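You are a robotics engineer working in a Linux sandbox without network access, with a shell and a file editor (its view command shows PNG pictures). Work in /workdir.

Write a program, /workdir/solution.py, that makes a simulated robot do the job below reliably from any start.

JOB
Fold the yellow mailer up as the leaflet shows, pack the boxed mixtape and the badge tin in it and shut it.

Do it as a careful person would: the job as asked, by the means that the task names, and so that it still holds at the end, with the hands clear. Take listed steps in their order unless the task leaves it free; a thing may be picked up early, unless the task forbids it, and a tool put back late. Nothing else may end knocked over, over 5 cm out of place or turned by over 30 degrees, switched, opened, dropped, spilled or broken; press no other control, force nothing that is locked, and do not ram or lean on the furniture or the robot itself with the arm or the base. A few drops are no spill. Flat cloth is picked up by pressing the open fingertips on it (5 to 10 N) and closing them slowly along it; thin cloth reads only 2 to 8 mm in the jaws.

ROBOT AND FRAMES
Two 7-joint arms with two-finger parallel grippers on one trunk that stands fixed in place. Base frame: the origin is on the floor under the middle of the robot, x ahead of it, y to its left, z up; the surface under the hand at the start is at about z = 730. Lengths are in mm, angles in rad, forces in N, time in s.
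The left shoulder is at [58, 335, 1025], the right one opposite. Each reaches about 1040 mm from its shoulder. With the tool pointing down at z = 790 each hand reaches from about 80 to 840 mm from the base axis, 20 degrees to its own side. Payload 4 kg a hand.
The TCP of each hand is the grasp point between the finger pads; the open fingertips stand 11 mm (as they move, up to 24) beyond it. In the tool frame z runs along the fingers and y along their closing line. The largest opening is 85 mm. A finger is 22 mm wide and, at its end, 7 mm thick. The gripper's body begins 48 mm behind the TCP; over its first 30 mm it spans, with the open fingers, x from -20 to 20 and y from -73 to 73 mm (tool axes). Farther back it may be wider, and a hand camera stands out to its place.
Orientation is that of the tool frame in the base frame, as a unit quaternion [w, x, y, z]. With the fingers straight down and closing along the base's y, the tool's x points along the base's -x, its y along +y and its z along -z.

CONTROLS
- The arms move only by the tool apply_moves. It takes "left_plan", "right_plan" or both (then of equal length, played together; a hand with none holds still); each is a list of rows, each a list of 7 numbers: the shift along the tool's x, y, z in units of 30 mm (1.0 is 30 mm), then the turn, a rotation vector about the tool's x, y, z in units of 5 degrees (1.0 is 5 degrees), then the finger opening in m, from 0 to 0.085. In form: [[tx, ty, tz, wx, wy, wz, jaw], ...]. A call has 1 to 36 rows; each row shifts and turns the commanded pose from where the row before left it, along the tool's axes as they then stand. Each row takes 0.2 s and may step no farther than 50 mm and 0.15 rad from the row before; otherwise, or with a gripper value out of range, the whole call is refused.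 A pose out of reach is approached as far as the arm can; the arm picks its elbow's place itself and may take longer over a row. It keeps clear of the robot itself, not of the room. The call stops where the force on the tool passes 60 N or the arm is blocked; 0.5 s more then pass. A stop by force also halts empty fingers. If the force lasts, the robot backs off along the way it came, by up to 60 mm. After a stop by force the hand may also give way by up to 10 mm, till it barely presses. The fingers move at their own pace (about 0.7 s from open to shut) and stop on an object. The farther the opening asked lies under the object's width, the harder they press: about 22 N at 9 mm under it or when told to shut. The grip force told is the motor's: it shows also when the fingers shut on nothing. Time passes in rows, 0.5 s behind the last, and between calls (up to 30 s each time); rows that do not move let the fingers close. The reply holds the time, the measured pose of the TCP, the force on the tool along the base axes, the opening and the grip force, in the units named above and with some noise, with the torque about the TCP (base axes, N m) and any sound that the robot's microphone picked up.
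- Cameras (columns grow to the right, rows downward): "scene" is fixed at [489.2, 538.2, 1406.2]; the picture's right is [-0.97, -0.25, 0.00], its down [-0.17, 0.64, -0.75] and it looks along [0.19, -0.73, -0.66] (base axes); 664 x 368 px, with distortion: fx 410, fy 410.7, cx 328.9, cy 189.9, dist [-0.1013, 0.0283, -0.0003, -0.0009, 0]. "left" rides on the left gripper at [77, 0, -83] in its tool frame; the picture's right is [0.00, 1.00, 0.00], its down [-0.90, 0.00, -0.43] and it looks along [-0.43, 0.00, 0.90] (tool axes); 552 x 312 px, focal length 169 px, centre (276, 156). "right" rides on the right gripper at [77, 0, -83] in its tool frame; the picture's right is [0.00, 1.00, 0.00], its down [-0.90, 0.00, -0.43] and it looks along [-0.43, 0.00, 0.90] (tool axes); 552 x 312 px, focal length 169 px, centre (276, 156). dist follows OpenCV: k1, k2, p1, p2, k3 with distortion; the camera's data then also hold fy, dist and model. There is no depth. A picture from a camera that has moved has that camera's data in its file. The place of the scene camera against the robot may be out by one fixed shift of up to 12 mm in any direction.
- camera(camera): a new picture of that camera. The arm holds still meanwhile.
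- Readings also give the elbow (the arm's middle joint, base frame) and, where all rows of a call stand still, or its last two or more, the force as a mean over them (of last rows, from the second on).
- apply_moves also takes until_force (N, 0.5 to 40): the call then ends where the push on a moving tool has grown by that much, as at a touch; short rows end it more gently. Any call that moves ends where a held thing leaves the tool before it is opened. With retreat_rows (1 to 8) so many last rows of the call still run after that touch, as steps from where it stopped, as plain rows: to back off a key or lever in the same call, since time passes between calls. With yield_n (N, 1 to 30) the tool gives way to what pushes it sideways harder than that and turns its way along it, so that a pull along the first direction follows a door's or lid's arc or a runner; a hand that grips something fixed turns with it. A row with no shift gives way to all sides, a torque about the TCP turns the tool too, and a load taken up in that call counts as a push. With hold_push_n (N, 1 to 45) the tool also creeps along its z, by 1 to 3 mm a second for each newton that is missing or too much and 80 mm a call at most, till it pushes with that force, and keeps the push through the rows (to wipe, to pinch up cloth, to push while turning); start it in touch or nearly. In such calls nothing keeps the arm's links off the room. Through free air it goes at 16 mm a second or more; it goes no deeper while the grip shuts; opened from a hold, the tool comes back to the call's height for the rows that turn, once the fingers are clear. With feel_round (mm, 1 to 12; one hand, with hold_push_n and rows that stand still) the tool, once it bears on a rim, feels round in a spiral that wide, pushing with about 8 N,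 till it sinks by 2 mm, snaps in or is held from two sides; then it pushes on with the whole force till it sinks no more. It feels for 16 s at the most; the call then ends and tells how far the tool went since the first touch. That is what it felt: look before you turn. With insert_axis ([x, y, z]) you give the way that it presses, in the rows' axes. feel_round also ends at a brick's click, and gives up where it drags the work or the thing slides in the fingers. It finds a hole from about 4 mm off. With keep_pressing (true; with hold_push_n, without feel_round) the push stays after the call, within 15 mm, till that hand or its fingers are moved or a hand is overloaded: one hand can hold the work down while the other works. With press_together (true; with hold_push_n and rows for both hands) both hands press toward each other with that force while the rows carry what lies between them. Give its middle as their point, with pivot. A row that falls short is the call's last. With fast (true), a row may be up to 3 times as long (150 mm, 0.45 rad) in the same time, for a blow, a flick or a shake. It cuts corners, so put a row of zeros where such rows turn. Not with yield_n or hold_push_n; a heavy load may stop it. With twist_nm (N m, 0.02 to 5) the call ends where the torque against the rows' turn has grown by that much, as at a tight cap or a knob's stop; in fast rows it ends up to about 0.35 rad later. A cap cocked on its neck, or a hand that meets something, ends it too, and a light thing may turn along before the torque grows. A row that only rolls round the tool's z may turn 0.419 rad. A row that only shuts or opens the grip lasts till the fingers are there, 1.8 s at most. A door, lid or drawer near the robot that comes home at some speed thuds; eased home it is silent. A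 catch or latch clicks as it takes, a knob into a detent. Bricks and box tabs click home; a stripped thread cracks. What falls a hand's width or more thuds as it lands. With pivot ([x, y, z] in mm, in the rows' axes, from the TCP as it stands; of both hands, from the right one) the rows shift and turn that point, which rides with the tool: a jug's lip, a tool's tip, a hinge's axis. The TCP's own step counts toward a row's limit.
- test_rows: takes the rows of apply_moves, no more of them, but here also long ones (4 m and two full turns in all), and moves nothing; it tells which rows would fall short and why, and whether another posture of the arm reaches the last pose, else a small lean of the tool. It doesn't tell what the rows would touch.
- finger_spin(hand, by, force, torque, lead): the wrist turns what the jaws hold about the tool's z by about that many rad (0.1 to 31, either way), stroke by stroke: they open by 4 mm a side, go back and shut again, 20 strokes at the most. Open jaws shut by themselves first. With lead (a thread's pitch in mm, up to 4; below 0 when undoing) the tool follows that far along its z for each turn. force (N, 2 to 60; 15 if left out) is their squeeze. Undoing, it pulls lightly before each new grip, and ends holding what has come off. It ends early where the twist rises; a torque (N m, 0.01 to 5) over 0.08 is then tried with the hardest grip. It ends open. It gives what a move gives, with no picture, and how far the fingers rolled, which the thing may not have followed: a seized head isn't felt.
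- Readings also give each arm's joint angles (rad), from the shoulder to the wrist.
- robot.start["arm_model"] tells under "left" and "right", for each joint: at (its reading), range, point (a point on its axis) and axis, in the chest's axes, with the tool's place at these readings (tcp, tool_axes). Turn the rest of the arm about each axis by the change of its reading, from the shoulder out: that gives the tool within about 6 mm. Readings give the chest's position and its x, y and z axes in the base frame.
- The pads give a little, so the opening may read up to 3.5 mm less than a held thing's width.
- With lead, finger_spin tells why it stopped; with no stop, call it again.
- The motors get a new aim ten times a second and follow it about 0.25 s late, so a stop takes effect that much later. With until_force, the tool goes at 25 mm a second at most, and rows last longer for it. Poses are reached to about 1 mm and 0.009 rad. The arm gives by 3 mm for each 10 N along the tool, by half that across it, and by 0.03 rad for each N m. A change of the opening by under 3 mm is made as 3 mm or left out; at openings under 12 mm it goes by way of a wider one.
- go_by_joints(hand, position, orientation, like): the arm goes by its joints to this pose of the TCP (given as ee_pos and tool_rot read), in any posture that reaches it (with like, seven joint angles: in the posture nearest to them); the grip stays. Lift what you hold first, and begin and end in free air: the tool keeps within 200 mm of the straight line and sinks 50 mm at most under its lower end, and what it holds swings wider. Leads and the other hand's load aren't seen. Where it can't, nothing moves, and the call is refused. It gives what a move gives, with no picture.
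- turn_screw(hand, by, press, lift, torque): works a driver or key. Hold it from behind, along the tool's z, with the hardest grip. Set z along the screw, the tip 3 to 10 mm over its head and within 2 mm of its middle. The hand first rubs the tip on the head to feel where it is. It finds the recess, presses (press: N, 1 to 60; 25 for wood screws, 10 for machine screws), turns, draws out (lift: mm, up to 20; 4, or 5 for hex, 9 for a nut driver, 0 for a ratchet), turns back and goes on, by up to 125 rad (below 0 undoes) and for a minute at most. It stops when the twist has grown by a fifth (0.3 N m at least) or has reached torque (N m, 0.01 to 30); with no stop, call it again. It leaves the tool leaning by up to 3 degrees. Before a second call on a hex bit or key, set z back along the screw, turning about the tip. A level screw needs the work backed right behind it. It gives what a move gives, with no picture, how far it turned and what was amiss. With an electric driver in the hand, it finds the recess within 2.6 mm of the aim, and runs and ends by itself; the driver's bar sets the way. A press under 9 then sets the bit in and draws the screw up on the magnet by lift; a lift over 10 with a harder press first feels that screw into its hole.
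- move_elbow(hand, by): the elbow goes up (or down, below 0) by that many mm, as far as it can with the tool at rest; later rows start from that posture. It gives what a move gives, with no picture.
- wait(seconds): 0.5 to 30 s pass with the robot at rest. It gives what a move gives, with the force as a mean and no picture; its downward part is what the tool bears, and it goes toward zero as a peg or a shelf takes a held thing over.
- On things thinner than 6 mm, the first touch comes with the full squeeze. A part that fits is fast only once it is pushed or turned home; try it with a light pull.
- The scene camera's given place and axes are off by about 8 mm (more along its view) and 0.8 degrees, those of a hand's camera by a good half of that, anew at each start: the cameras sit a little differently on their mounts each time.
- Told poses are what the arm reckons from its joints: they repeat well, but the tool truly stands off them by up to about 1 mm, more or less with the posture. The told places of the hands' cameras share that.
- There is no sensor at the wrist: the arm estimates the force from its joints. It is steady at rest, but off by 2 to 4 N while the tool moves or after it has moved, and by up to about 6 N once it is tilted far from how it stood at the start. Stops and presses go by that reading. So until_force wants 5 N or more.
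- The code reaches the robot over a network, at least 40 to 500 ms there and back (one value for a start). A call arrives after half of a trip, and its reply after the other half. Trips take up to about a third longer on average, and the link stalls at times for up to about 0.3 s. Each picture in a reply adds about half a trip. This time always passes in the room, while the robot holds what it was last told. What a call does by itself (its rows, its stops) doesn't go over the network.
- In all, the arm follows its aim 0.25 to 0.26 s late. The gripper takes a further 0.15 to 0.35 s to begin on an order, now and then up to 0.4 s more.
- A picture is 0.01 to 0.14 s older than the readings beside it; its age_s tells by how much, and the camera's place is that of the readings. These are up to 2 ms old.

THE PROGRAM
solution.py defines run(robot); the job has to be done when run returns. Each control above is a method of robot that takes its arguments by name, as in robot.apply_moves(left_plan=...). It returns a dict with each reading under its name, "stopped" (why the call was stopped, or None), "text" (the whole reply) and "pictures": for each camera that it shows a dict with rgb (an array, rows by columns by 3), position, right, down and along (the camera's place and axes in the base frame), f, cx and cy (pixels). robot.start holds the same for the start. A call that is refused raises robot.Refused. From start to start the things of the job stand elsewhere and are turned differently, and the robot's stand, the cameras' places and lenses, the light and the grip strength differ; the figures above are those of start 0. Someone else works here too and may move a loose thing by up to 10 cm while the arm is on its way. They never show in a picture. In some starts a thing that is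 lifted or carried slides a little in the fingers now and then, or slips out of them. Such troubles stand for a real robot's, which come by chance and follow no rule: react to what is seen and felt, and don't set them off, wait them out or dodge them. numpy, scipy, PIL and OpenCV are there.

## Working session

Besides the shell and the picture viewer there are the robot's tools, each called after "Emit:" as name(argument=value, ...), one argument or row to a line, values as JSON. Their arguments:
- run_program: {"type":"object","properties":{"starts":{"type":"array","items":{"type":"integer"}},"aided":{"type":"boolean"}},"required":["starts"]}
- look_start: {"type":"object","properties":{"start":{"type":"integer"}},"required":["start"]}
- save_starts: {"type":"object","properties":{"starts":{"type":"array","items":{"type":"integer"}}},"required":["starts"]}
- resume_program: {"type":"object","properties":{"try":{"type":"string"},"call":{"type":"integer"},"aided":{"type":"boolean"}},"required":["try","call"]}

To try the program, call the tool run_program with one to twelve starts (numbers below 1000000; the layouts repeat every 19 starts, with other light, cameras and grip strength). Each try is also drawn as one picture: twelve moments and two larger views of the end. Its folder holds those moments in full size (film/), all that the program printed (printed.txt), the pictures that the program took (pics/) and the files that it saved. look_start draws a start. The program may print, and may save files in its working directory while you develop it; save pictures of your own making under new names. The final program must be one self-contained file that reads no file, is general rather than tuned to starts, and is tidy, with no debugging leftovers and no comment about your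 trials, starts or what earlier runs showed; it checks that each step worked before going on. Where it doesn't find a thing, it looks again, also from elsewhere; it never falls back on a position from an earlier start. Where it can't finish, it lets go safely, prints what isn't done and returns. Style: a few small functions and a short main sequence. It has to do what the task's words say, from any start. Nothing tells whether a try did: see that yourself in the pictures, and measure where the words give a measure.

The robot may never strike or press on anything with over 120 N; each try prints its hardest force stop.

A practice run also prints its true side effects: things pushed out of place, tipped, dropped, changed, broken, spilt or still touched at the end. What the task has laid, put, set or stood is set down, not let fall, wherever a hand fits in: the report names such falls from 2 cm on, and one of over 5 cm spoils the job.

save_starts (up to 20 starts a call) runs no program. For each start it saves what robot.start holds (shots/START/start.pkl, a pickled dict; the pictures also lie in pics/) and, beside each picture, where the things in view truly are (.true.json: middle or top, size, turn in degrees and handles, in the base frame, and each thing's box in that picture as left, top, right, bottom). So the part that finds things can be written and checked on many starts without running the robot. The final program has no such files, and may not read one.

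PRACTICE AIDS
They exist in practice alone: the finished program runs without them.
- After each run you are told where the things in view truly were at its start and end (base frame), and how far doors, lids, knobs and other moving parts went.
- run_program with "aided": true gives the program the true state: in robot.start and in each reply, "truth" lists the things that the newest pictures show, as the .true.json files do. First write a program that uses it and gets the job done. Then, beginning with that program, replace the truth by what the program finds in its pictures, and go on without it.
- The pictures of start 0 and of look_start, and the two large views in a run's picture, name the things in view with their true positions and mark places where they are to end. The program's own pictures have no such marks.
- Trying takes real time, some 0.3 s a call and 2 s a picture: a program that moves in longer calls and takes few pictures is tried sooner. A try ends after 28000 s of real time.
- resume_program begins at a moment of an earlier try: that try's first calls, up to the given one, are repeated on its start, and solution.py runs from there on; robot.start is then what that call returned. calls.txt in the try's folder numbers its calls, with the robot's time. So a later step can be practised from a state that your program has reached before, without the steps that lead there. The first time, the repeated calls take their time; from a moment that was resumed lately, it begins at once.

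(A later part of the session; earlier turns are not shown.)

```bash
cd /workdir && ls && cat mk.sh && wc -l src/*.py && cat src/motion.py
```

```text
col.py
e1.py
e2.py
e3.py
edge.py
fake.py
geo.py
kin.py
lib.py
log.txt
mk.sh
mont.py
pics
rect.py
runs
shots
solution.py
src
src_old
start0
t1.py
t10.py
t11.py
t2.py
t3.py
t4.py
t5.py
t6.py
t7.py
t8.py
t9.py
v
vc.py
ve.py
vf.py
vg.py
vg2.py
vk.py
vm.py
vm2.py
vm3.py
vo.py
vq.py
vq2.py
vr.py
vt.py
vz.py
vz2.py
#!/bin/bash
# ./mk.sh final | ./mk.sh [tN.py]
cd /workdir; S="src/motion.py src/model.py src/vision.py src/look.py src/fold.py src/pack.py src/main.py"
if [ "$1" = final ]; then cat $S > solution.py; else cat $S src/dev.py "$@" > solution.py; fi
   45 src/dev.py
  272 src/fold.py
   67 src/look.py
   34 src/main.py
  104 src/model.py
  192 src/motion.py
  152 src/pack.py
  242 src/vision.py
 1108 total
import re

import cv2
import numpy as np
from scipy.spatial.transform import Rotation

HAND = {1: 'left', -1: 'right'}      # a side is +1 (left) or -1 (right) throughout
UP = np.array([0.0, 0.0, 1.0])
TABLE = 730.0


class Trouble(Exception):
    """A step that could not be done."""


def attempt(step, *arguments, times=3):
    """Repeat a step, which tells whether it worked, till it has."""
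    if not any(step(*arguments) for _ in range(times)):
        raise Trouble('could not ' + step.__name__.replace('_', ' '))


# ---------------------------------------------------------------- poses

def turn(axis, degrees):
    axis = np.asarray(axis, float)
    return Rotation.from_rotvec(axis / np.linalg.norm(axis) * np.radians(degrees)).as_matrix()


def aim(ahead=0.0, left=0.0, spin=0.0):
    """Tool axes: fingers down, spun about the vertical, then leant to point ahead and to the left."""
    return turn([1, 0, 0], left) @ turn([0, 1, 0], -ahead) @ turn(UP, spin) @ np.diag([-1.0, 1.0, -1.0])


def pointing(tilt, heading, spin=0.0):
    """Tool axes: fingers down and spun about the vertical, then tilted to point toward this heading."""
    return turn([*polar(1.0, heading - 90), 0.0], tilt) @ aim(spin=spin)


def inward(side, tilt, ahead=0.0):
    """Tool axes that point from this side toward the middle (and so many degrees ahead), the camera on top."""
    return pointing(tilt, -side * (90 - ahead), side * (90 + ahead))


def blend(value, start, end, first, last):
    """Goes from first to last as value goes from start to end."""
    return first + (last - first) * float(np.clip((value - start) / (end - start), 0, 1))


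def polar(radius, degrees):
    return radius * np.array([np.cos(np.radians(degrees)), np.sin(np.radians(degrees))])


def finger_reach(jaw):
    """How far the fingertips stand beyond the TCP at this opening."""
    return np.sqrt(57.5 ** 2 - (jaw / 2 - 5.5) ** 2) - 33.0


def row(start, end):
    """The row of apply_moves that leads from one goal (TCP position, tool axes, opening) to the next."""
    shift, spin = (end[0] - start[0]) @ start[1], Rotation.from_matrix(start[1].T @ end[1]).as_rotvec()
    return [float(v) for v in (*shift / 30, *np.degrees(spin) / 5, end[2] / 1000)]


class Place:
    """A frame lying on the table: x ahead, y to the left, z up from the table top."""

    def __init__(self, x, y, yaw=0.0):
        self.move_to(x, y, yaw)

    def move_to(self, x, y, yaw):
        self.pose = np.array([x, y, yaw], float)
        self.origin, self.yaw, self.axes = np.array([x, y, TABLE]), yaw, turn(UP, yaw)

    def world(self, points):
        return np.asarray(points, float) @ self.axes.T + self.origin

    def local(self, points):
        return (np.asarray(points, float) - self.origin) @ self.axes

    def tip(self, point, axes, jaw=0.0, offset=(0.0, 0.0)):
        """The goal that puts the middle of the fingertips (or a spot beside it) at this point."""
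        axes = self.axes @ axes
        return self.world(point) - axes @ [*offset, finger_reach(jaw)], axes, jaw

    def touch(self, point, normal, axes):
        """The goal that sets the shut fingertips' nearest corner on a face with this outward normal."""
        return self.tip(point, axes, 0.0, -np.clip(4 * np.asarray(normal) @ axes[:, :2], -1, 1) * (11, 7))


# ---------------------------------------------------------------- arms

class Arms:
    """Moves the hands through goals (TCP position, tool axes, opening in mm) in the base frame."""

    def __init__(self, robot):
        self.robot, self.state = robot, dict(robot.start)
        self.goal = {s: (*self.pose(s), min(self.width(s), 85.0)) for s in HAND}
        self.mounts = {s: np.zeros(6) for s in HAND}
        self.loaded = set()

    def pose(self, side):
        w, x, y, z = self.state[HAND[side] + '_tool_rot']
        return np.array(self.state[HAND[side] + '_ee_pos'], float), Rotation.from_quat([x, y, z, w]).as_matrix()

    def width(self, side):
        return max(float(self.state[HAND[side] + '_grip_width']), 0.0)

    def tips(self, side):
        position, axes = self.pose(side)
        return position + axes[:, 2] * finger_reach(self.width(side))

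    def settle(self, side):
        """Take the measured pose for the commanded one."""
        self.goal[side] = (*self.pose(side), self.goal[side][2])

    def shifted(self, side, by, jaw=None):
        position, axes, now = self.goal[side]
        return position + by, axes, now if jaw is None else jaw

    def call(self, control, **options):
        try:
            reply = getattr(self.robot, control)(**options)
        except self.robot.Refused as refusal:
            raise Trouble(str(refusal)) from None
        self.state.update(reply)
        return reply

    def steps(self, paths, step):
        """Cut paths ({side: goals}, played together) into a list of {side: goal}, each one row from the last."""
        steps = [{s: self.goal[s] for s in paths}]
        for i in range(max(map(len, paths.values()))):
            legs = {}
            for s, path in paths.items():
                (p, axes, _), (q, to_axes, jaw) = steps[-1][s], path[min(i, len(path) - 1)]
                legs[s] = p, axes, q - p, Rotation.from_matrix(axes.T @ to_axes).as_rotvec(), jaw
            n = int(np.ceil(max(max(np.linalg.norm(d) / step, np.linalg.norm(w) / 0.145, 0.5)
                                for _, _, d, w, _ in legs.values())))
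            steps += [{s: (p + d * k / n, axes @ Rotation.from_rotvec(w * k / n).as_matrix(), jaw)
                       for s, (p, axes, d, w, jaw) in legs.items()} for k in range(1, n + 1)]
        return steps[1:]

    def move(self, paths, step=48.0, carrying=False, **options):
        """Play paths together. False if ended by a touch that was asked for, or by losing what is carried."""
        steps = self.steps(paths, step)
        while steps:
            part, plans = steps[:36], {}
            for s in paths:
                goals = [self.goal[s]] + [each[s] for each in part]
                plans[HAND[s] + '_plan'] = [row(a, b) for a, b in zip(goals, goals[1:])]
            reply = self.call('apply_moves', **plans, **options)
            why = reply['stopped'] or ''.join(f'{k}: {v}' for k, v in reply.items() if 'as far as the arm can' in k)
            if not why:
                self.goal.update(part[-1])
                steps = steps[36:]
                continue
            done = min(int((re.findall(r'row (\d+)', why) or [1])[0]), len(part))
            self.goal.update(part[done - 1])
            for s in HAND:
                self.settle(s)
            if 'left the tool' in why and not carrying:      # only a flap that sprang out of the fingers
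                rest = steps[done:]
                steps = self.steps({s: [each[s] for each in rest] for s in paths}, step) if rest else []
            elif 'left the tool' in why or 'as much as was asked' in why:
                return False
            else:
                raise Trouble(why)
        return True

    def travel(self, paths):
        """A move that ends in free air, where the commanded pose can be squared with the measured one."""
        self.move(paths)
        for s in paths:
            if np.linalg.norm(self.pose(s)[0] - self.goal[s][0]) > 2.0:
                self.settle(s)

    def press(self, side, newtons):
        """Come down on what lies just under the hand, and stay pressed on it."""
        if self.move({side: [self.shifted(side, -22 * UP)]}, step=5, until_force=6):
            raise Trouble('nothing under the hand to hold')
        down = [float(v) for v in -self.goal[side][1][2]]
        self.move({side: [self.goal[side]] * 5}, hold_push_n=newtons, keep_pressing=True, insert_axis=down)
        self.settle(side)

    def rise(self, side, height):
        """Draw the hand back along its fingers till it is this high over the table."""
        position, axes, _ = self.goal[side]
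        way = UP if axes[2, 2] > -0.8 else axes[:, 2] / axes[2, 2]
        if position[2] < TABLE + height:
            self.travel({side: [self.shifted(side, way * (TABLE + height - position[2]))]})

    def view(self, side):
        return View(self.call('camera', camera=HAND[side])['pictures'][HAND[side]], self.mounts[side])
```

```bash
cd /workdir && cat src/model.py src/vision.py
```

```text
# ---------------------------------------------------------------- the mailer

def mirrored(half):
    return half + [(x, -y) for x, y in half[::-1]]


def mailer_panels():
    """Name: (parent, a point on the crease, the way out from the crease, outline), all as the blank lies flat.

    The blank's frame has its origin in the middle of the floor, x toward the lid and y to the left."""
    corner = [(226 + 20 * np.sin(a), 67 + 20 * np.cos(a)) for a in np.radians([0, 22, 45, 68, 90])]
    ear = [(55.5, 100), (55.5, 147), (83.5, 147), (98, 122), (100, 100)]
    wing = [(104, 92), (107, 103), (115, 114), (128, 123), (147, 130.5), (183, 130.5), (197, 92)]
    panels = {
        'floor': (None, (0, 0), (1, 0), mirrored([(-52.5, 103.2), (52.5, 103.2)])),
        'front': ('floor', (-52.5, 0), (-1, 0), mirrored([(-101.5, 100), (-52.5, 100)])),
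        'back': ('floor', (52.5, 0), (1, 0), mirrored([(52.5, 100), (101.5, 100)])),
        'lid': ('back', (101.5, 0), (1, 0), mirrored([(101.5, 92), (204.5, 92)])),
        'tuck': ('lid', (204.5, 0), (1, 0), mirrored([(204.5, 87)] + corner)),
    }
    for s in HAND:
        def strip(near, far, half):
            return [(-half, near), (-half, far), (half, far), (half, near)]
        for name, parent, crease, outline in (
                ('outer', 'floor', 103.2, strip(103.2, 152.3, 52.5)),
                ('top', ('outer', s), 152.3, strip(152.3, 159.2, 50)),
                ('inner', ('top', s), 159.2, strip(159.2, 205.5, 49)),
                ('front ear', 'front', 100, [(-x, y) for x, y in ear]),
                ('back ear', 'back', 100, ear),
                ('wing', 'lid', 92, wing)):
            panels[name, s] = (parent, (0, s * crease), (0, s), [(x, s * y) for x, y in outline])
    return panels


PANELS = mailer_panels()
CARD = 3.0


def panel_frames(folds):
    """For each panel, the turn and shift that take it from the flat blank to where these folds (degrees) put it."""
    frames = {None: (np.eye(3), np.zeros(3))}
    for name, (parent, crease, out, _) in PANELS.items():
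        axes, shift = frames[parent]
        fold, pivot = turn([out[1], -out[0], 0], folds.get(name, 0.0)), np.array([*crease, CARD / 2])
        frames[name] = axes @ fold, shift + axes @ (pivot - fold @ pivot)
    return frames


def block(outline, low, high):
    """The faces of a prism, top and bottom first, each with its corners running anticlockwise from outside."""
    outline = list(outline)[::1 if cv2.contourArea(np.float32(outline), oriented=True) > 0 else -1]
    faces = [[(*p, high) for p in outline], [(*p, low) for p in outline[::-1]]]
    faces += [[(*p, low), (*q, low), (*q, high), (*p, high)] for p, q in zip(outline, outline[1:] + outline[:1])]
    return [np.array(face, float) for face in faces]


def rectangle(x, y):
    return [(x / 2, -y / 2), (x / 2, y / 2), (-x / 2, y / 2), (-x / 2, -y / 2)]


class Mailer(Place):
    """Where the mailer's floor lies, and how far its panels are folded."""
    cards = {name: block(panel[3], 0.4, CARD - 0.4)[:2] for name, panel in PANELS.items()}      # cut edges are not yellow

    def __init__(self, x, y, yaw=0.0, folds=()):
        super().__init__(x, y, yaw)
        self.folds = dict(folds)

    def faces(self):
        return [self.world(face @ axes.T + shift)
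                for name, (axes, shift) in panel_frames(self.folds).items() for face in self.cards.get(name, ())]


class Mixtape(Place):
    """Its length lies along y. It stands on a long edge or lies flat, on the table or on something this high."""
    name, colour, side, size = 'mixtape', 'pink', 1, (69.0, 109.0, 17.0)
    postures = [(yaw, standing) for yaw in range(-90, 90, 10) for standing in (False, True)]

    def __init__(self, x, y, yaw=0.0, standing=False, on=0.0):
        super().__init__(x, y, (yaw + 90) % 180 - 90)
        self.standing, self.on = standing, on

    def faces(self):
        across, length, high = self.size[::-1] if self.standing else self.size
        return [self.world(face) for face in block(rectangle(across, length), self.on, self.on + high)[::2]]


class Tin(Place):
    name, colour, side, size, postures = 'badge tin', 'blue', -1, (50.0, 50.0, 21.0), [(0, False)]

    def __init__(self, x, y, yaw=0.0, standing=False, on=0.0):
        super().__init__(x, y)
        self.standing, self.on = False, on

    def faces(self):
        """Only its lid looks blue."""
        return [self.world([(*polar(self.size[0] / 2, a), self.on + self.size[2] - 3) for a in range(0, 360, 24)])]


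def finger_pads(position, axes, jaw):
    pad = block(rectangle(22, 7), finger_reach(jaw) - 33, finger_reach(jaw))
    return [position + (face + (0, s * (jaw / 2 + 3.5), 0)) @ axes.T for s in HAND for face in pad]


# ---------------------------------------------------------------- seeing

def tints(rgb):
    """For each colour: how strong it is in each pixel, and which pixels have it. Blue takes in the tin's white glare."""
    r, g, b = cv2.GaussianBlur(np.asarray(rgb, np.float32), (0, 0), 0.6).transpose(2, 0, 1)
    least, most = np.min([r, g, b], 0), np.max([r, g, b], 0)
    strength = {'yellow': np.minimum(r, g) - b, 'pink': r - g, 'green': g - r, 'blue': b - np.maximum(r, g),
                'black': least - most}
    limit = {'yellow': 0.34 * most + 7, 'pink': 0.3 * most + 6, 'green': 0.14 * most + 3, 'blue': 27 - 0.12 * b,
             'black': 0.1 * most - 26}
    hue = {'yellow': r > 0.8 * g, 'pink': b > 0.75 * g, 'green': g > 0.92 * b, 'blue': b > 0, 'black': most < 150}
    return {colour: (strength[colour], hue[colour] & (strength[colour] > limit[colour])) for colour in strength}


def sample(image, pixels):
    """The image's values at these pixels, 0 outside it."""
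    pixels = np.asarray(pixels, np.float32)
    return cv2.remap(image.astype(np.float32), pixels[..., 0], pixels[..., 1], cv2.INTER_LINEAR)


class View:
    """A picture of a hand's camera. Its mount is the camera's error: a shift (mm) and a turn (mrad) in its own axes."""

    def __init__(self, picture, mount):
        self.mount, self.f = mount, picture['f']
        self.position, self.centre = np.array(picture['position']), np.array([picture['cx'], picture['cy']]) - 0.5
        self.axes = np.array([picture['right'], picture['down'], picture['along']])
        self.tints = tints(picture['rgb'])

    def camera(self):
        axes = Rotation.from_rotvec(self.mount[3:] / 1000).as_matrix() @ self.axes
        return self.position + self.mount[:3] @ self.axes, axes

    def project(self, points):
        position, axes = self.camera()
        local = (points - position) @ axes.T
        return self.centre + self.f * local[..., :2] / np.maximum(local[..., 2:], 10.0)

    def ground(self, pixel, z):
        """Where the ray through this pixel comes down to this height."""
        position, axes = self.camera()
        ray = np.append((pixel - self.centre) / self.f, 1.0) @ axes
        return position + ray * (z - position[2]) / min(ray[2], -0.05)

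    def draw(self, faces):
        """The silhouette of the faces that look toward the camera, and their edges as pairs of corners."""
        pixels, first, edges = self.project(np.vstack(faces)).astype(np.float32), 0, []
        mask = np.zeros(self.tints['green'][1].shape, np.uint8)
        for face in faces:
            ring = np.arange(first, first + len(face))
            if cv2.contourArea(pixels[ring], oriented=True) < 0:
                cv2.fillConvexPoly(mask, np.round(pixels[ring] * 16).astype(np.int32), 1, shift=4)
                edges += zip(ring, np.roll(ring, 1))
            first += len(face)
        return mask, edges

    def outline(self, faces):
        """Points along the silhouette, as weights on the faces' corners, and the outward normals there."""
        (mask, edges), pixels = self.draw(faces), self.project(np.vstack(faces))
        weights, normals = [np.zeros((0, len(pixels)))], [np.zeros((0, 2))]
        for i, j in edges:
            way = pixels[j] - pixels[i]
            n = min(int(np.linalg.norm(way) / 2.5), 200)
            if n:
                part = np.zeros((n, len(pixels)))
                part[:, j] = (np.arange(n) + 0.5) / n
                part[:, i] = 1 - part[:, j]
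                weights.append(part)
                normals.append(np.tile([way[1], -way[0]] / np.linalg.norm(way), (n, 1)))
        weights, normals = np.vstack(weights), np.vstack(normals)
        if not len(weights):
            return weights, normals
        beyond = (weights @ pixels)[:, None] + normals[:, None] * np.array([[2.0], [3.5]])
        free = sample(1 - mask, beyond).min(1) > 0.9
        return weights[free], normals[free]

    def edge_offsets(self, colour, pixels, normals, reach):
        """How far along each normal the colour ends, NaN where it does not within reach."""
        strength, mask = self.tints[colour]
        offsets = np.arange(-reach - 2, reach + 2.1, 0.5)
        lines = pixels[:, None] + normals[:, None] * offsets[:, None]
        level, inside = sample(strength, lines), sample(mask, lines)
        fall = level[:, :-4] - level[:, 4:]
        ends = (inside[:, :-8] > 0.5) & (inside[:, 8:] < 0.5)
        score = np.where(ends, fall[:, 2:-2], 0) / (1 + (offsets[4:-4] / reach) ** 2)
        best = score.argmax(1)
        a, b, c = (fall[np.arange(len(best)), best + k] for k in (1, 2, 3))
        peak = np.clip((a - c) / np.minimum(2 * (a - 2 * b + c), -1e-3), -1, 1)
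        bleed = 0.0 if colour == 'black' else 0.4      # a bright colour looks a little larger than it is
        return np.where(score.max(1) > 5, offsets[4:-4][best] + 0.5 * peak - bleed, np.nan)

    def agreement(self, colour, faces):
        """Counts of pixels: that bear these faces out, that speak against them, and where they may be hidden."""
        model, seen = self.draw(faces)[0], self.tints[colour][1]
        near = cv2.connectedComponents((model | seen).astype(np.uint8))[1]
        stray = np.isin(near, np.unique(near[model > 0])) & (cv2.dilate(model, np.ones((3, 3))) == 0)
        missing, bare = ~seen & (cv2.erode(model, np.ones((3, 3))) > 0), self.tints['green'][1]
        return np.array([np.sum(seen & (model > 0)), np.sum(stray | missing & bare), np.sum(missing & ~bare)])


def fit(sights, values, spreads, mounts=(), reaches=(10, 7, 5, 3, 3, 2, 2)):
    """Adjust values (and the mounts given) till in each sight (view, colour, shape) the outline lies on the colour's edge."""
    values = np.array(values, float)
    unknowns = [(values, i) for i in range(len(values))] + [(mount, i) for mount in mounts for i in range(6)]
    spreads = np.concatenate([spreads] + [[5, 5, 5, 8, 8, 8]] * len(mounts))
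    moved = np.zeros(len(unknowns))

    def corner_pixels():
        corners = {shape: np.vstack(shape(values)) for shape in {shape for _, _, shape in sights}}
        return [view.project(corners[shape]) for view, _, shape in sights]
    for reach in reaches:
        before, slopes = corner_pixels(), []
        for array, i in unknowns:
            array[i] += 0.1
            slopes.append([(after - pixels) / 0.1 for after, pixels in zip(corner_pixels(), before)])
            array[i] -= 0.1
        rows, gaps = [np.zeros((0, len(unknowns)))], [[]]
        for k, (view, colour, shape) in enumerate(sights):
            weights, normals = view.outline(shape(values))
            if len(weights):
                gap = view.edge_offsets(colour, weights @ before[k], normals, reach)
                rows.append(np.transpose([np.sum(weights @ slope[k] * normals, 1) for slope in slopes])[~np.isnan(gap)])
                gaps.append(gap[~np.isnan(gap)])
        rows, gaps, step = np.vstack(rows), np.concatenate(gaps), np.zeros(len(unknowns))
        for _ in range(4):
            trusted = rows.T / (1 + ((gaps - rows @ step) / (0.3 * reach)) ** 2) ** 2
            step = np.linalg.solve(trusted @ rows + np.diag(spreads ** -2.0), trusted @ gaps - moved / spreads ** 2)
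        moved += step
        for (array, i), change in zip(unknowns, step):
            array[i] += change
    return values


def match(views, colour, faces):
    """From 0 to 1: how well the views bear these faces out."""
    good, bad, _ = sum(view.agreement(colour, faces) for view in views)
    return good / (good + bad + 10)


def search(views, box, span, turns):
    """The pose round the mailer's present one at which it best covers the yellow."""
    shifts, faces = np.arange(-span, span + 1, 8.0), box.faces()
    grid = np.array([(x, y, 0) for x in shifts for y in shifts])
    scores = np.zeros((len(turns), len(grid)))
    middles = box.local([face.mean(0) for face in faces])
    for view in views:
        yellow = view.tints['yellow'][1].astype(np.uint8)
        border = np.exp(-(cv2.distanceTransform(yellow, 2, 3) + cv2.distanceTransform(1 - yellow, 2, 3)) ** 2 / 32)
        rim = box.local(view.outline(faces)[0] @ np.vstack(faces))
        for k, by in enumerate(turns):
            turned = Place(*box.pose + (0, 0, by))
            for image, points in ((border, rim[::len(rim) // 80 + 1]), (yellow, middles)):
                if len(points):
                    scores[k] += sample(image, view.project(grid[:, None] + turned.world(points))).mean(1)
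    k, i = np.unravel_index(scores.argmax(), scores.shape)
    return box.pose + (*grid[i][:2], turns[k])


def fit_mailer(views, pose, folds):
    """The mailer with these folds, fitted from this pose. Once it stands, its loose panels may lean a little."""
    play = {'front': 2, 'back': 2, 'lid': 2, 'tuck': 3}
    play.update({(name, s): by for name, by in (('wing', 4), ('front ear', 10), ('back ear', 10)) for s in HAND})
    loose = list(play) if folds.get('back') and not folds.get('lid') else []

    def mailer(values):
        return Mailer(*values[:3], {**folds, **dict(zip(loose, values[3:]))})

    def shape(values):
        return mailer(values).faces()
    return mailer(fit([(view, 'yellow', shape) for view in views], [*pose, *(folds.get(name, 0) for name in loose)],
                      [30, 30, 10, *map(play.get, loose)]))


def measure_mailer(views, box, made):
    """The mailer as the views show it, or None. A fold just made may have sprung back by any amount."""
    def support(name, angle):
        faces = Mailer(*seen.pose, {**seen.folds, name: angle}).faces()
        return sum(view.agreement('yellow', faces) for view in views) @ (1, -1, -0.5)
    for span in (0, 128):
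        folds = {**box.folds, **made}
        pose = search(views, Mailer(*box.pose, folds), span, np.arange(-40, 41, 5)) if span else box.pose
        seen = fit_mailer(views, pose, folds)
        for name, angle in made.items():
            other = max(np.arange(angle - 20, -41, -10), key=lambda a: support(name, a))
            if support(name, other) > support(name, seen.folds[name]) + 40:
                folds[name] = other
                seen = fit_mailer(views, seen.pose, folds)
        if match(views, 'yellow', seen.faces()) > 0.93:
            return Mailer(*seen.pose, folds)
    return None


def measure_thing(views, kind, on=0.0):
    """The mixtape or the tin as the views show it, or None."""
    guesses = []
    for view in views:
        mask = cv2.dilate(view.tints[kind.colour][1].astype(np.uint8), np.ones((3, 3)))
        for blob in cv2.findContours(mask, cv2.RETR_EXTERNAL, cv2.CHAIN_APPROX_SIMPLE)[0]:
            x, y, wide, high = cv2.boundingRect(blob)
            centre = np.array([x + wide / 2, y + high / 2]) - 0.5
            spot = view.ground(centre, TABLE + 10)
            if cv2.contourArea(blob) > 50 and 400 < spot[0] < 1000 and abs(spot[1]) < 540:
                for yaw, standing in kind.postures:
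                    thing = kind(*spot[:2], yaw, standing, on)
                    for _ in range(2):
                        pixels = view.project(np.vstack(thing.faces()))
                        off = spot - view.ground((pixels.min(0) + pixels.max(0)) / 2, TABLE + 10)
                        thing.move_to(*thing.pose + off)
                    guesses.append(thing)

    def score(thing):
        return match(views, kind.colour, thing.faces())

    def fitted(thing):
        def shape(values):
            return kind(*values, thing.standing, on).faces()
        return kind(*fit([(view, kind.colour, shape) for view in views], thing.pose, [10, 10, 10], reaches=(6, 4, 3, 2, 2)),
                    thing.standing, on)
    best = max(map(fitted, sorted(guesses, key=score)[-5:]), key=score, default=None)
    return best if best and score(best) > 0.85 else None


def table_edge(views):
    """A place on the table's front edge, straight ahead of the robot, its x pointing into the table."""
    xs, ys = np.arange(380.0, 600.0), np.arange(-400.0, 401.0, 8)
    points = []
    for view in views:
        pixels = view.project(np.array([[(x, y, TABLE) for x in xs] for y in ys]))
        (strength, green), yellow = view.tints['green'], view.tints['yellow'][1]
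        level, on, off = sample(strength, pixels), sample(green, pixels), sample(~green & ~yellow, pixels)
        rise = np.where((off[:, :-12] > 0.9) & (on[:, 12:] > 0.9), level[:, 8:-4] - level[:, 4:-8], 0)
        points += [(xs[6 + line.argmax()], y) for line, y in zip(rise, ys) if line.max() > 4]
    if len(points) < 20:
        return None
    x, y = np.transpose(points)
    near = np.abs(x - np.median(x)) < 15
    for limit in (8, 4, 3):
        slope, edge = np.polyfit(y[near], x[near], 1)
        near = np.abs(x - edge - slope * y) < limit
    return Place(edge, 0, -np.degrees(slope))
```

```bash
cd /workdir && cat src/look.py src/fold.py
```

```text
# ---------------------------------------------------------------- looking

POSTURE = [-0.15, 0.5, -0.75, 1.36, 0.33, 1.42, 2.4]      # leaves the wrist room to turn its camera inward


def overview(side, height=0.0):
    return np.array([510, 180 * side, 1050 + height]), aim(ahead=20, spin=10 * side), 0


def survey(arms):
    """Set the hands' cameras right by the blank and their own fingers. Gives the blank, the table's edge and the views."""
    for s in HAND:
        position, axes, _ = overview(s)
        x, y, z, w = Rotation.from_matrix(axes).as_quat().tolist()
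        arms.call('go_by_joints', hand=HAND[s], position=position.tolist(), orientation=[w, x, y, z], like=POSTURE)
        arms.settle(s)

    def flat(values):
        return Mailer(*values).faces()
    for height in (0, 40, 80):
        arms.mounts = {s: np.zeros(6) for s in HAND}
        arms.travel({s: [overview(s, height)] for s in HAND})
        views = [arms.view(s) for s in HAND]
        arms.travel({s: [(np.array([650, 290 * s, 980.0 + height]), inward(s, 45), 56)] * 3 for s in HAND})
        views += [arms.view(s) for s in HAND]
        pads = [(view, 'black', lambda _, faces=finger_pads(*arms.pose(s), arms.width(s)): faces)
                for s, view in zip(HAND, views[2:])]
        fit(pads, [], [], arms.mounts.values(), reaches=(12, 8, 5))
        blank = [(view, 'yellow', flat) for view in views]
        pose = fit(blank, search(views[:2], Mailer(650, 0), 240, np.arange(-60, 61, 5)), [50, 50, 20], reaches=(10, 7, 5))
        pose = fit(blank + pads, pose, [50, 50, 20], arms.mounts.values(), reaches=(7, 5, 3, 3, 2, 2))
        edge = table_edge(views[2:])
        if edge and min(match([view], 'yellow', flat(pose)) for view in views) > 0.9:
            return Mailer(*pose), edge, views
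    raise Trouble('the flat mailer is not to be seen')


def inspect(arms, box, sides, made=()):
    """Look at the mailer from these sides and note where it is. Tells whether the folds just made have held."""
    made = dict(made)
    for x, y, z in ((-115, 170, 215), (-60, 200, 270), (-20, 240, 330)):
        arms.travel({s: [box.tip((x, s * y, z), inward(s, 35))] for s in sides})
        seen = measure_mailer([arms.view(s) for s in sides], box, made)
        if seen:
            box.move_to(*seen.pose)
            box.folds = seen.folds
            return all(seen.folds[name] == angle for name, angle in made.items())
    raise Trouble('the mailer is not to be seen')


def find(arms, kind, near=None):
    """Look for a thing from above the place where it was last seen, then from farther off."""
    side = kind.side
    lookouts = [Place(600, 330 * side).tip((0, 0, 300), inward(side, 15)), overview(side),
                Place(690, 260 * side).tip((0, 0, 300), inward(side, 35)), overview(side, 100)]
    if near:
        over = Place(min(near.origin[0], 690), side * np.clip(side * near.origin[1], 270, 420))
        lookouts.insert(0, over.tip((0, 0, 220), inward(side, 0), 85))
    arms.rise(side, 210)
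    for goal in lookouts:
        arms.travel({side: [goal]})
        thing = measure_thing([arms.view(side)], kind)
        if thing:
            return thing
    raise Trouble(f'the {kind.name} is not to be seen')


# ---------------------------------------------------------------- folding

UPPER, LOWER = (-11, 0), (11, 0)       # the fingertips' corners away from and toward the hand's camera
EARS = ('front ear', 'back ear')


def slide_blank(arms, box, goal):
    """Cage the flat blank by two corners between an ear and a side flap, and slide it to this place."""
    def pulled(side):
        return 1 if (box.world((0, side * 154, 0)) - goal.world((0, side * 154, 0))) @ box.axes[:, 0] > -1 else -1

    def corner(place, side, gap, height):
        end = pulled(side)
        return place.tip((end * (52.5 + gap), side * (159 + gap), height),
                         aim(ahead=10 * (end > 0), spin=90 * side), 0, (0, 7 * side * end))
    arms.travel({s: [corner(box, s, 7, 110), corner(box, s, 7, 10)] for s in HAND})
    seen = measure_mailer([arms.view(s) for s in HAND], box, {})
    if seen and np.abs(seen.pose - box.pose).max() < 6:
        arms.move({s: [corner(box, s, 7, -1), corner(box, s, 0, -1)] for s in HAND}, step=10)
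        between = [Place(*box.pose + k * (goal.pose - box.pose)) for k in (0.25, 0.5, 0.75, 1)]
        arms.move({s: [corner(place, s, 0, -1.5) for place in between] for s in HAND}, step=14)
        arms.travel({s: [corner(goal, s, 5, 1), corner(goal, s, 5, 30)] for s in HAND})
        box.move_to(*goal.pose)
    inspect(arms, box, HAND)
    return lies_at(box, goal)


def lies_at(box, goal):
    return np.all(np.abs(box.pose - goal.pose) < (3.5, 15, 2.5))


def fold_back_wall(arms, box, goal):
    """Rock the blank on the table's edge to get a finger under the lid, then sweep the lid over."""
    if not lies_at(box, goal):
        arms.rise(-1, 100)
        attempt(slide_blank, arms, box, goal, times=4)
    rock, hold, under = aim(ahead=45), aim(ahead=70), inward(1, 62)
    arms.travel({-1: [box.tip((-90, 40, 70), rock, 0, LOWER), box.tip((-90, 40, 10), rock, 0, LOWER)],
                 1: [box.tip((155, 150, 70), under), box.tip((155, 150, 12), under)]})
    arms.move({-1: [box.tip((-88, 40, -16), rock, 0, LOWER)]}, step=10)
    arms.move({1: [box.tip((155, 102, 12), under)]})
    arms.travel({-1: [box.tip((-90, 40, 20), rock, 0, LOWER), box.tip((-4, 55, 16), hold, 0, LOWER)]})
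    arms.press(-1, 28)

    def behind(angle):
        x, z = polar(blend(angle, 90, 140, 105, 75), angle) + polar(14, angle - 90)
        return box.tip((52.5 + x, blend(angle, 15, 50, 102, 75), z),
                       inward(1, blend(angle, 15, 50, 62, 80), blend(angle, 40, 90, 0, -15)))
    arms.move({1: [behind(a) for a in range(20, 161, 10)]})
    arms.call('wait', seconds=4)
    arms.travel({1: [behind(a) for a in range(135, 59, -15)] + [box.tip((130, 175, 100), inward(1, 70)),
                                                                box.tip((0, 190, 200), inward(1, 45))]})
    return inspect(arms, box, [1], {'back': 86})


def fold_front_wall(arms, box):
    """Come under the overhanging front wall and fold it far over."""
    hold, under = aim(left=-45, ahead=9), aim(ahead=50)
    arms.travel({1: [box.tip((-15, 190, 130), hold)]})
    arms.travel({-1: [arms.shifted(-1, 25 * UP), box.tip((-110, -20, 40), under, 0, UPPER)]})
    arms.travel({1: [box.tip((-5, 52, 70), hold), box.tip((16, 52, 16), hold)],
                 -1: [box.tip((-110, -20, 0), under, 0, UPPER), box.tip((-110, -20, -20), under, 0, UPPER)]})
    arms.press(1, 32)

    def outside(angle):
        x, z = polar(blend(angle, 40, 90, 36, 42), 180 - angle) + polar(1.5, 270 - angle)
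        return box.tip((x - 52.5, -20, z + 1.5), aim(ahead=blend(angle, 80, 155, 50, 15)), 0, UPPER)
    arms.move({-1: [box.tip((-84, -20, -20), under, 0, UPPER)] + [outside(a) for a in range(5, 171, 15)]})
    arms.call('wait', seconds=4)
    arms.travel({-1: [outside(a) for a in range(135, 59, -25)] + [box.tip((-90, -60, 90), aim(ahead=30))]})
    box.folds.update({(ear, s): -20 for ear in EARS for s in HAND})
    return inspect(arms, box, [-1], {'front': 88})


def fold_ears(arms, box, side):
    """Sweep each ear of this side round its corner till it nearly lies on its wall."""
    for end in (-1, 1):
        axes = aim(left=-32 * side, ahead=4 + 8 * end)

        def spot(out, within, height=10):
            return box.tip((end * (54 - within), side * (100 + out), height), axes)
        sweep = [spot(41, 8), spot(28, 22), spot(8, 28), spot(-12, 32), spot(-24, 30), spot(-30, 22)]
        arms.move({side: [spot(72, -42, 30), spot(72, -42), spot(42, -42)] + sweep + [sweep[-1]] * 5})
        arms.travel({side: [spot(-24, 30), spot(-5, 34), spot(25, 38), spot(72, 30, 20)]})
    return inspect(arms, box, [side], {(ear, side): 88 for ear in EARS})


def hold_floor(arms, box, side):
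    axes = aim(left=-12 * side, ahead=14)
    arms.travel({side: [box.tip((0, side * 200, 85), axes), box.tip((0, side * 36, 80), axes),
                        box.tip((8, side * 36, 14), axes)]})
    arms.press(side, 30)


def leave_floor(arms, box, side):
    up = 70 * UP - 8 * box.axes[:, 0]
    arms.travel({side: [arms.shifted(side, up), arms.shifted(side, up + box.axes[:, 1] * side * 170)]})


def straighten_walls(arms, box, side):
    """Push the front wall and the lid upright again."""
    front = [box.tip((x, side * y, z), aim(ahead=15), 0, UPPER) for x, y, z in (
        (-60, 170, 70), (-80, 60, 70), (-75, 60, 38), (-50, 60, 38), (-50, 60, 38), (-70, 60, 38), (-70, 60, 70))]
    arms.move({side: front + [box.tip((-10, side * 200, 80), inward(side, 60))]})
    arms.move({side: [box.tip((x, side * y, 100), inward(side, 80, -12)) for x, y in (
        (110, 170), (110, 100), (90, 80), (54, 80), (54, 80), (85, 80), (90, 170))] + [
        box.tip((0, side * 190, 200), inward(side, 45))]})
    return inspect(arms, box, [side], {'front': 90, 'back': 88})


def raise_side(arms, box, side, edge):
    """Come under the side flap where it overhangs, and stand it up against the ears."""
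    clear = np.clip(-edge.local(box.world((0, side * 190, 0)))[0] + 30, -6, 0)

    def spot(x, y, z, ahead=28):
        return box.tip((x, side * y, z), inward(side, 50, ahead), 0, LOWER)

    def rising(angle):
        y, z = polar(88, angle) + polar(1.5, angle - 90)
        return spot(blend(angle, 18, 45, -36, -16), 103.2 + y, 1.5 + z, blend(angle, 18, 60, 28, 0))
    arms.travel({side: [spot(-30, 226, 60), spot(-48, 222, 22), spot(clear - 48, 220, -10)]})
    arms.move({side: [spot(clear - 42, 190, -10), spot(clear - 40, 189, 22)] + [rising(a) for a in range(18, 91, 12)]})


def fold_side_wall(arms, box, side, edge):
    """Roll the inner wall over with one finger, the other staying outside, pinch the walls and press the tabs home."""
    raise_side(arms, box, side, edge)
    jaw, upright = 50, aim(ahead=8)

    def rolling(angle):
        y, z = polar(blend(angle, 180, 230, 38, 35), angle) + polar(2, angle - 90)
        return box.tip((0, side * (blend(angle, 120, 250, 103.2, 96.2) + y), 50.5 + z),
                       aim(left=-side * blend(angle, 135, 225, 42, 0), ahead=8), jaw,
                       (0, -side * (jaw / 2 + blend(angle, 120, 160, 7, 0))))

    def astride(height, opening=0):
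        return box.tip((0, side * 99.5, height), upright, opening)
    arms.move({side: [rolling(a) for a in (85, 85, *range(105, 241, 15))] + [astride(14)] * 5})
    pinched = 6 < arms.width(side) < 13
    arms.travel({side: [astride(16, 24)] * 3 + [astride(64, 24)]})
    if pinched:
        arms.move({side: [astride(z) for z in (62, 62, 62, 48, 42, 36, 36)]})
    arms.travel({side: [astride(80)]})
    return inspect(arms, box, [side], {('outer', side): 90, ('top', side): 93, ('inner', side): 87}) and pinched


def grip_lid(arms, box, side):
    """Take the upright lid from above, over the tuck flap."""
    def over(x, y, z, jaw=70):
        return box.tip((x, side * y, z), inward(side, 0), jaw)
    arms.travel({side: [over(0, 140, 220), over(54, -10, 220), over(54, -10, 190)]})
    arms.move({side: [over(54, -10, 145)] + [over(54, -10, 136, 0)] * 5})
    return 1 < arms.width(side) < 6


def leave_lid(arms, box, side):
    arms.travel({side: [arms.shifted(side, 0, 40)] * 3 + [arms.shifted(side, 80 * UP, 40),
                        arms.shifted(side, 80 * UP + side * 200 * box.axes[:, 1], 0)]})


def slide_tray(arms, box, goal):
    """Slide the tray by its lid to where it stands wholly on the table."""
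    if grip_lid(arms, box, 1):
        arms.move({1: [goal.tip((54, -10, 136), inward(1, 0))]}, step=15)
        box.move_to(*goal.pose)
    leave_lid(arms, box, 1)
    inspect(arms, box, HAND)
    return near_to(box, goal)


def near_to(box, goal):
    return np.all(np.abs(box.pose - goal.pose) < (14, 35, 10))


def fold_tray(arms, box, edge):
    """The leaflet's first steps, with the blank overhanging the table's edge so that fingers get under its panels."""
    attempt(fold_back_wall, arms, box, Place(*edge.pose + (27, 0, 0)))
    attempt(fold_front_wall, arms, box, times=2)
    attempt(fold_ears, arms, box, -1)
    attempt(straighten_walls, arms, box, -1)
    attempt(fold_side_wall, arms, box, -1, edge, times=1)
    leave_floor(arms, box, 1)
    hold_floor(arms, box, -1)
    inspect(arms, box, [1])
    attempt(fold_ears, arms, box, 1)
    attempt(fold_side_wall, arms, box, 1, edge, times=1)
    leave_floor(arms, box, -1)
    inspect(arms, box, HAND)


# ---------------------------------------------------------------- shutting

def pinch_wing(arms, box, side, gap):
    """Sweep the wing over with one finger, the other staying behind the lid, and pinch it to this gap."""
    axes, jaw = inward(side, 75), 44

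    def behind(angle):
        y, x = polar(24, -angle) + polar(4.5, 90 - angle)
        return box.tip((54 + x + jaw / 2 + 3.5, side * (92 + y), 112), axes, jaw)
    arms.travel({side: [box.tip((0, side * 190, 180), inward(side, 50), jaw), box.tip((100, side * 160, 112), axes, jaw), behind(-25)]})
    arms.move({side: [behind(a) for a in range(0, 141, 20)] + [box.tip((51, side * 68, 112), axes, gap)] * 6})


def leave_wing(arms, box, side):
    axes = inward(side, 75)
    arms.travel({side: [box.tip((48, side * 70, 112), axes, 30)] * 3 + [box.tip((45, side * 160, 125), axes, 50)]})


def fold_left_wing(arms, box):
    if grip_lid(arms, box, -1):
        pinch_wing(arms, box, 1, 8)
        leave_wing(arms, box, 1)
    leave_lid(arms, box, -1)
    return inspect(arms, box, HAND, {('wing', 1): 92})


def fold_right_wing_and_tuck(arms, box):
    """The hand that pinches the wing keeps the lid still while the other bends the tuck flap far over."""
    axes = inward(1, 10)

    def behind(angle, into=0.0):
        normal = polar(1.0, angle)
        x, z = polar(30, 90 + angle) + (1.5 - into) * normal
        return box.touch((53 + x, -35, 153.5 + z), (normal[0], 0, normal[1]), axes)
    if grip_lid(arms, box, 1):
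        pinch_wing(arms, box, -1, 0)
        if 4 < arms.width(-1) < 9:
            arms.travel({1: [arms.shifted(1, 0, 30)] * 3 + [arms.shifted(1, 75 * UP, 30), box.tip((75, -35, 208), axes),
                             behind(0, -10)]})
            arms.move({1: [behind(a, 1 + a / 40) for a in (*range(0, 141, 20), 140, 140)]}, step=14)
            arms.travel({1: [behind(a) for a in (120, 100, 80, 60)] + [box.tip((30, 0, 205), axes)]})
        leave_wing(arms, box, -1)
    if arms.tips(1)[2] < TABLE + 190:
        leave_lid(arms, box, 1)
    return inspect(arms, box, HAND, {('wing', -1): 102, 'tuck': 70})


def hold_wall(arms, box, side):
    """Lay both fingertips on the top of a side wall, clear of the lid's way."""
    axes = inward(side, 82)
    arms.travel({side: [box.tip((0, side * 160, 85), axes, 50, UPPER), box.tip((0, side * 99.5, 62), axes, 50, UPPER)]})
    arms.press(side, 36)


def leave_wall(arms, box, side):
    axes = inward(side, 82)
    arms.travel({side: [arms.shifted(side, 45 * UP), box.tip((-20, side * 170, 110), axes, 50, UPPER)]})


def shut_lid(arms, box):
    """Bring the lid down, one finger on it and one bending the tuck flap in behind the front wall."""
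    axes, jaw = aim(ahead=15, spin=90), 36

    def front_finger(*points):
        return [box.tip((x, 0, z), axes, jaw, (0, jaw / 2)) for x, z in points]
    hold_wall(arms, box, -1)
    inspect(arms, box, [1])
    arms.travel({1: front_finger((40, 205), (76, 190), (76, 142))})
    arms.move({1: front_finger((31, 136), (3, 120), (-13, 106), (-54, 104), (-54, 104), (-50, 92), (-35, 84),
                               (-35, 84), (-36, 68), (-38, 60))}, step=12)
    arms.move({1: front_finger((-62, 58), (-62, 58), (-64, 41), (-64, 38), (-64, 38))}, step=12)
    arms.travel({1: front_finger((-66, 110))})
    leave_wall(arms, box, -1)
    return inspect(arms, box, HAND, {'lid': 90, 'tuck': 90})


def shut(arms, box):
    attempt(fold_left_wing, arms, box)
    attempt(fold_right_wing_and_tuck, arms, box, times=2)
    attempt(shut_lid, arms, box)
```

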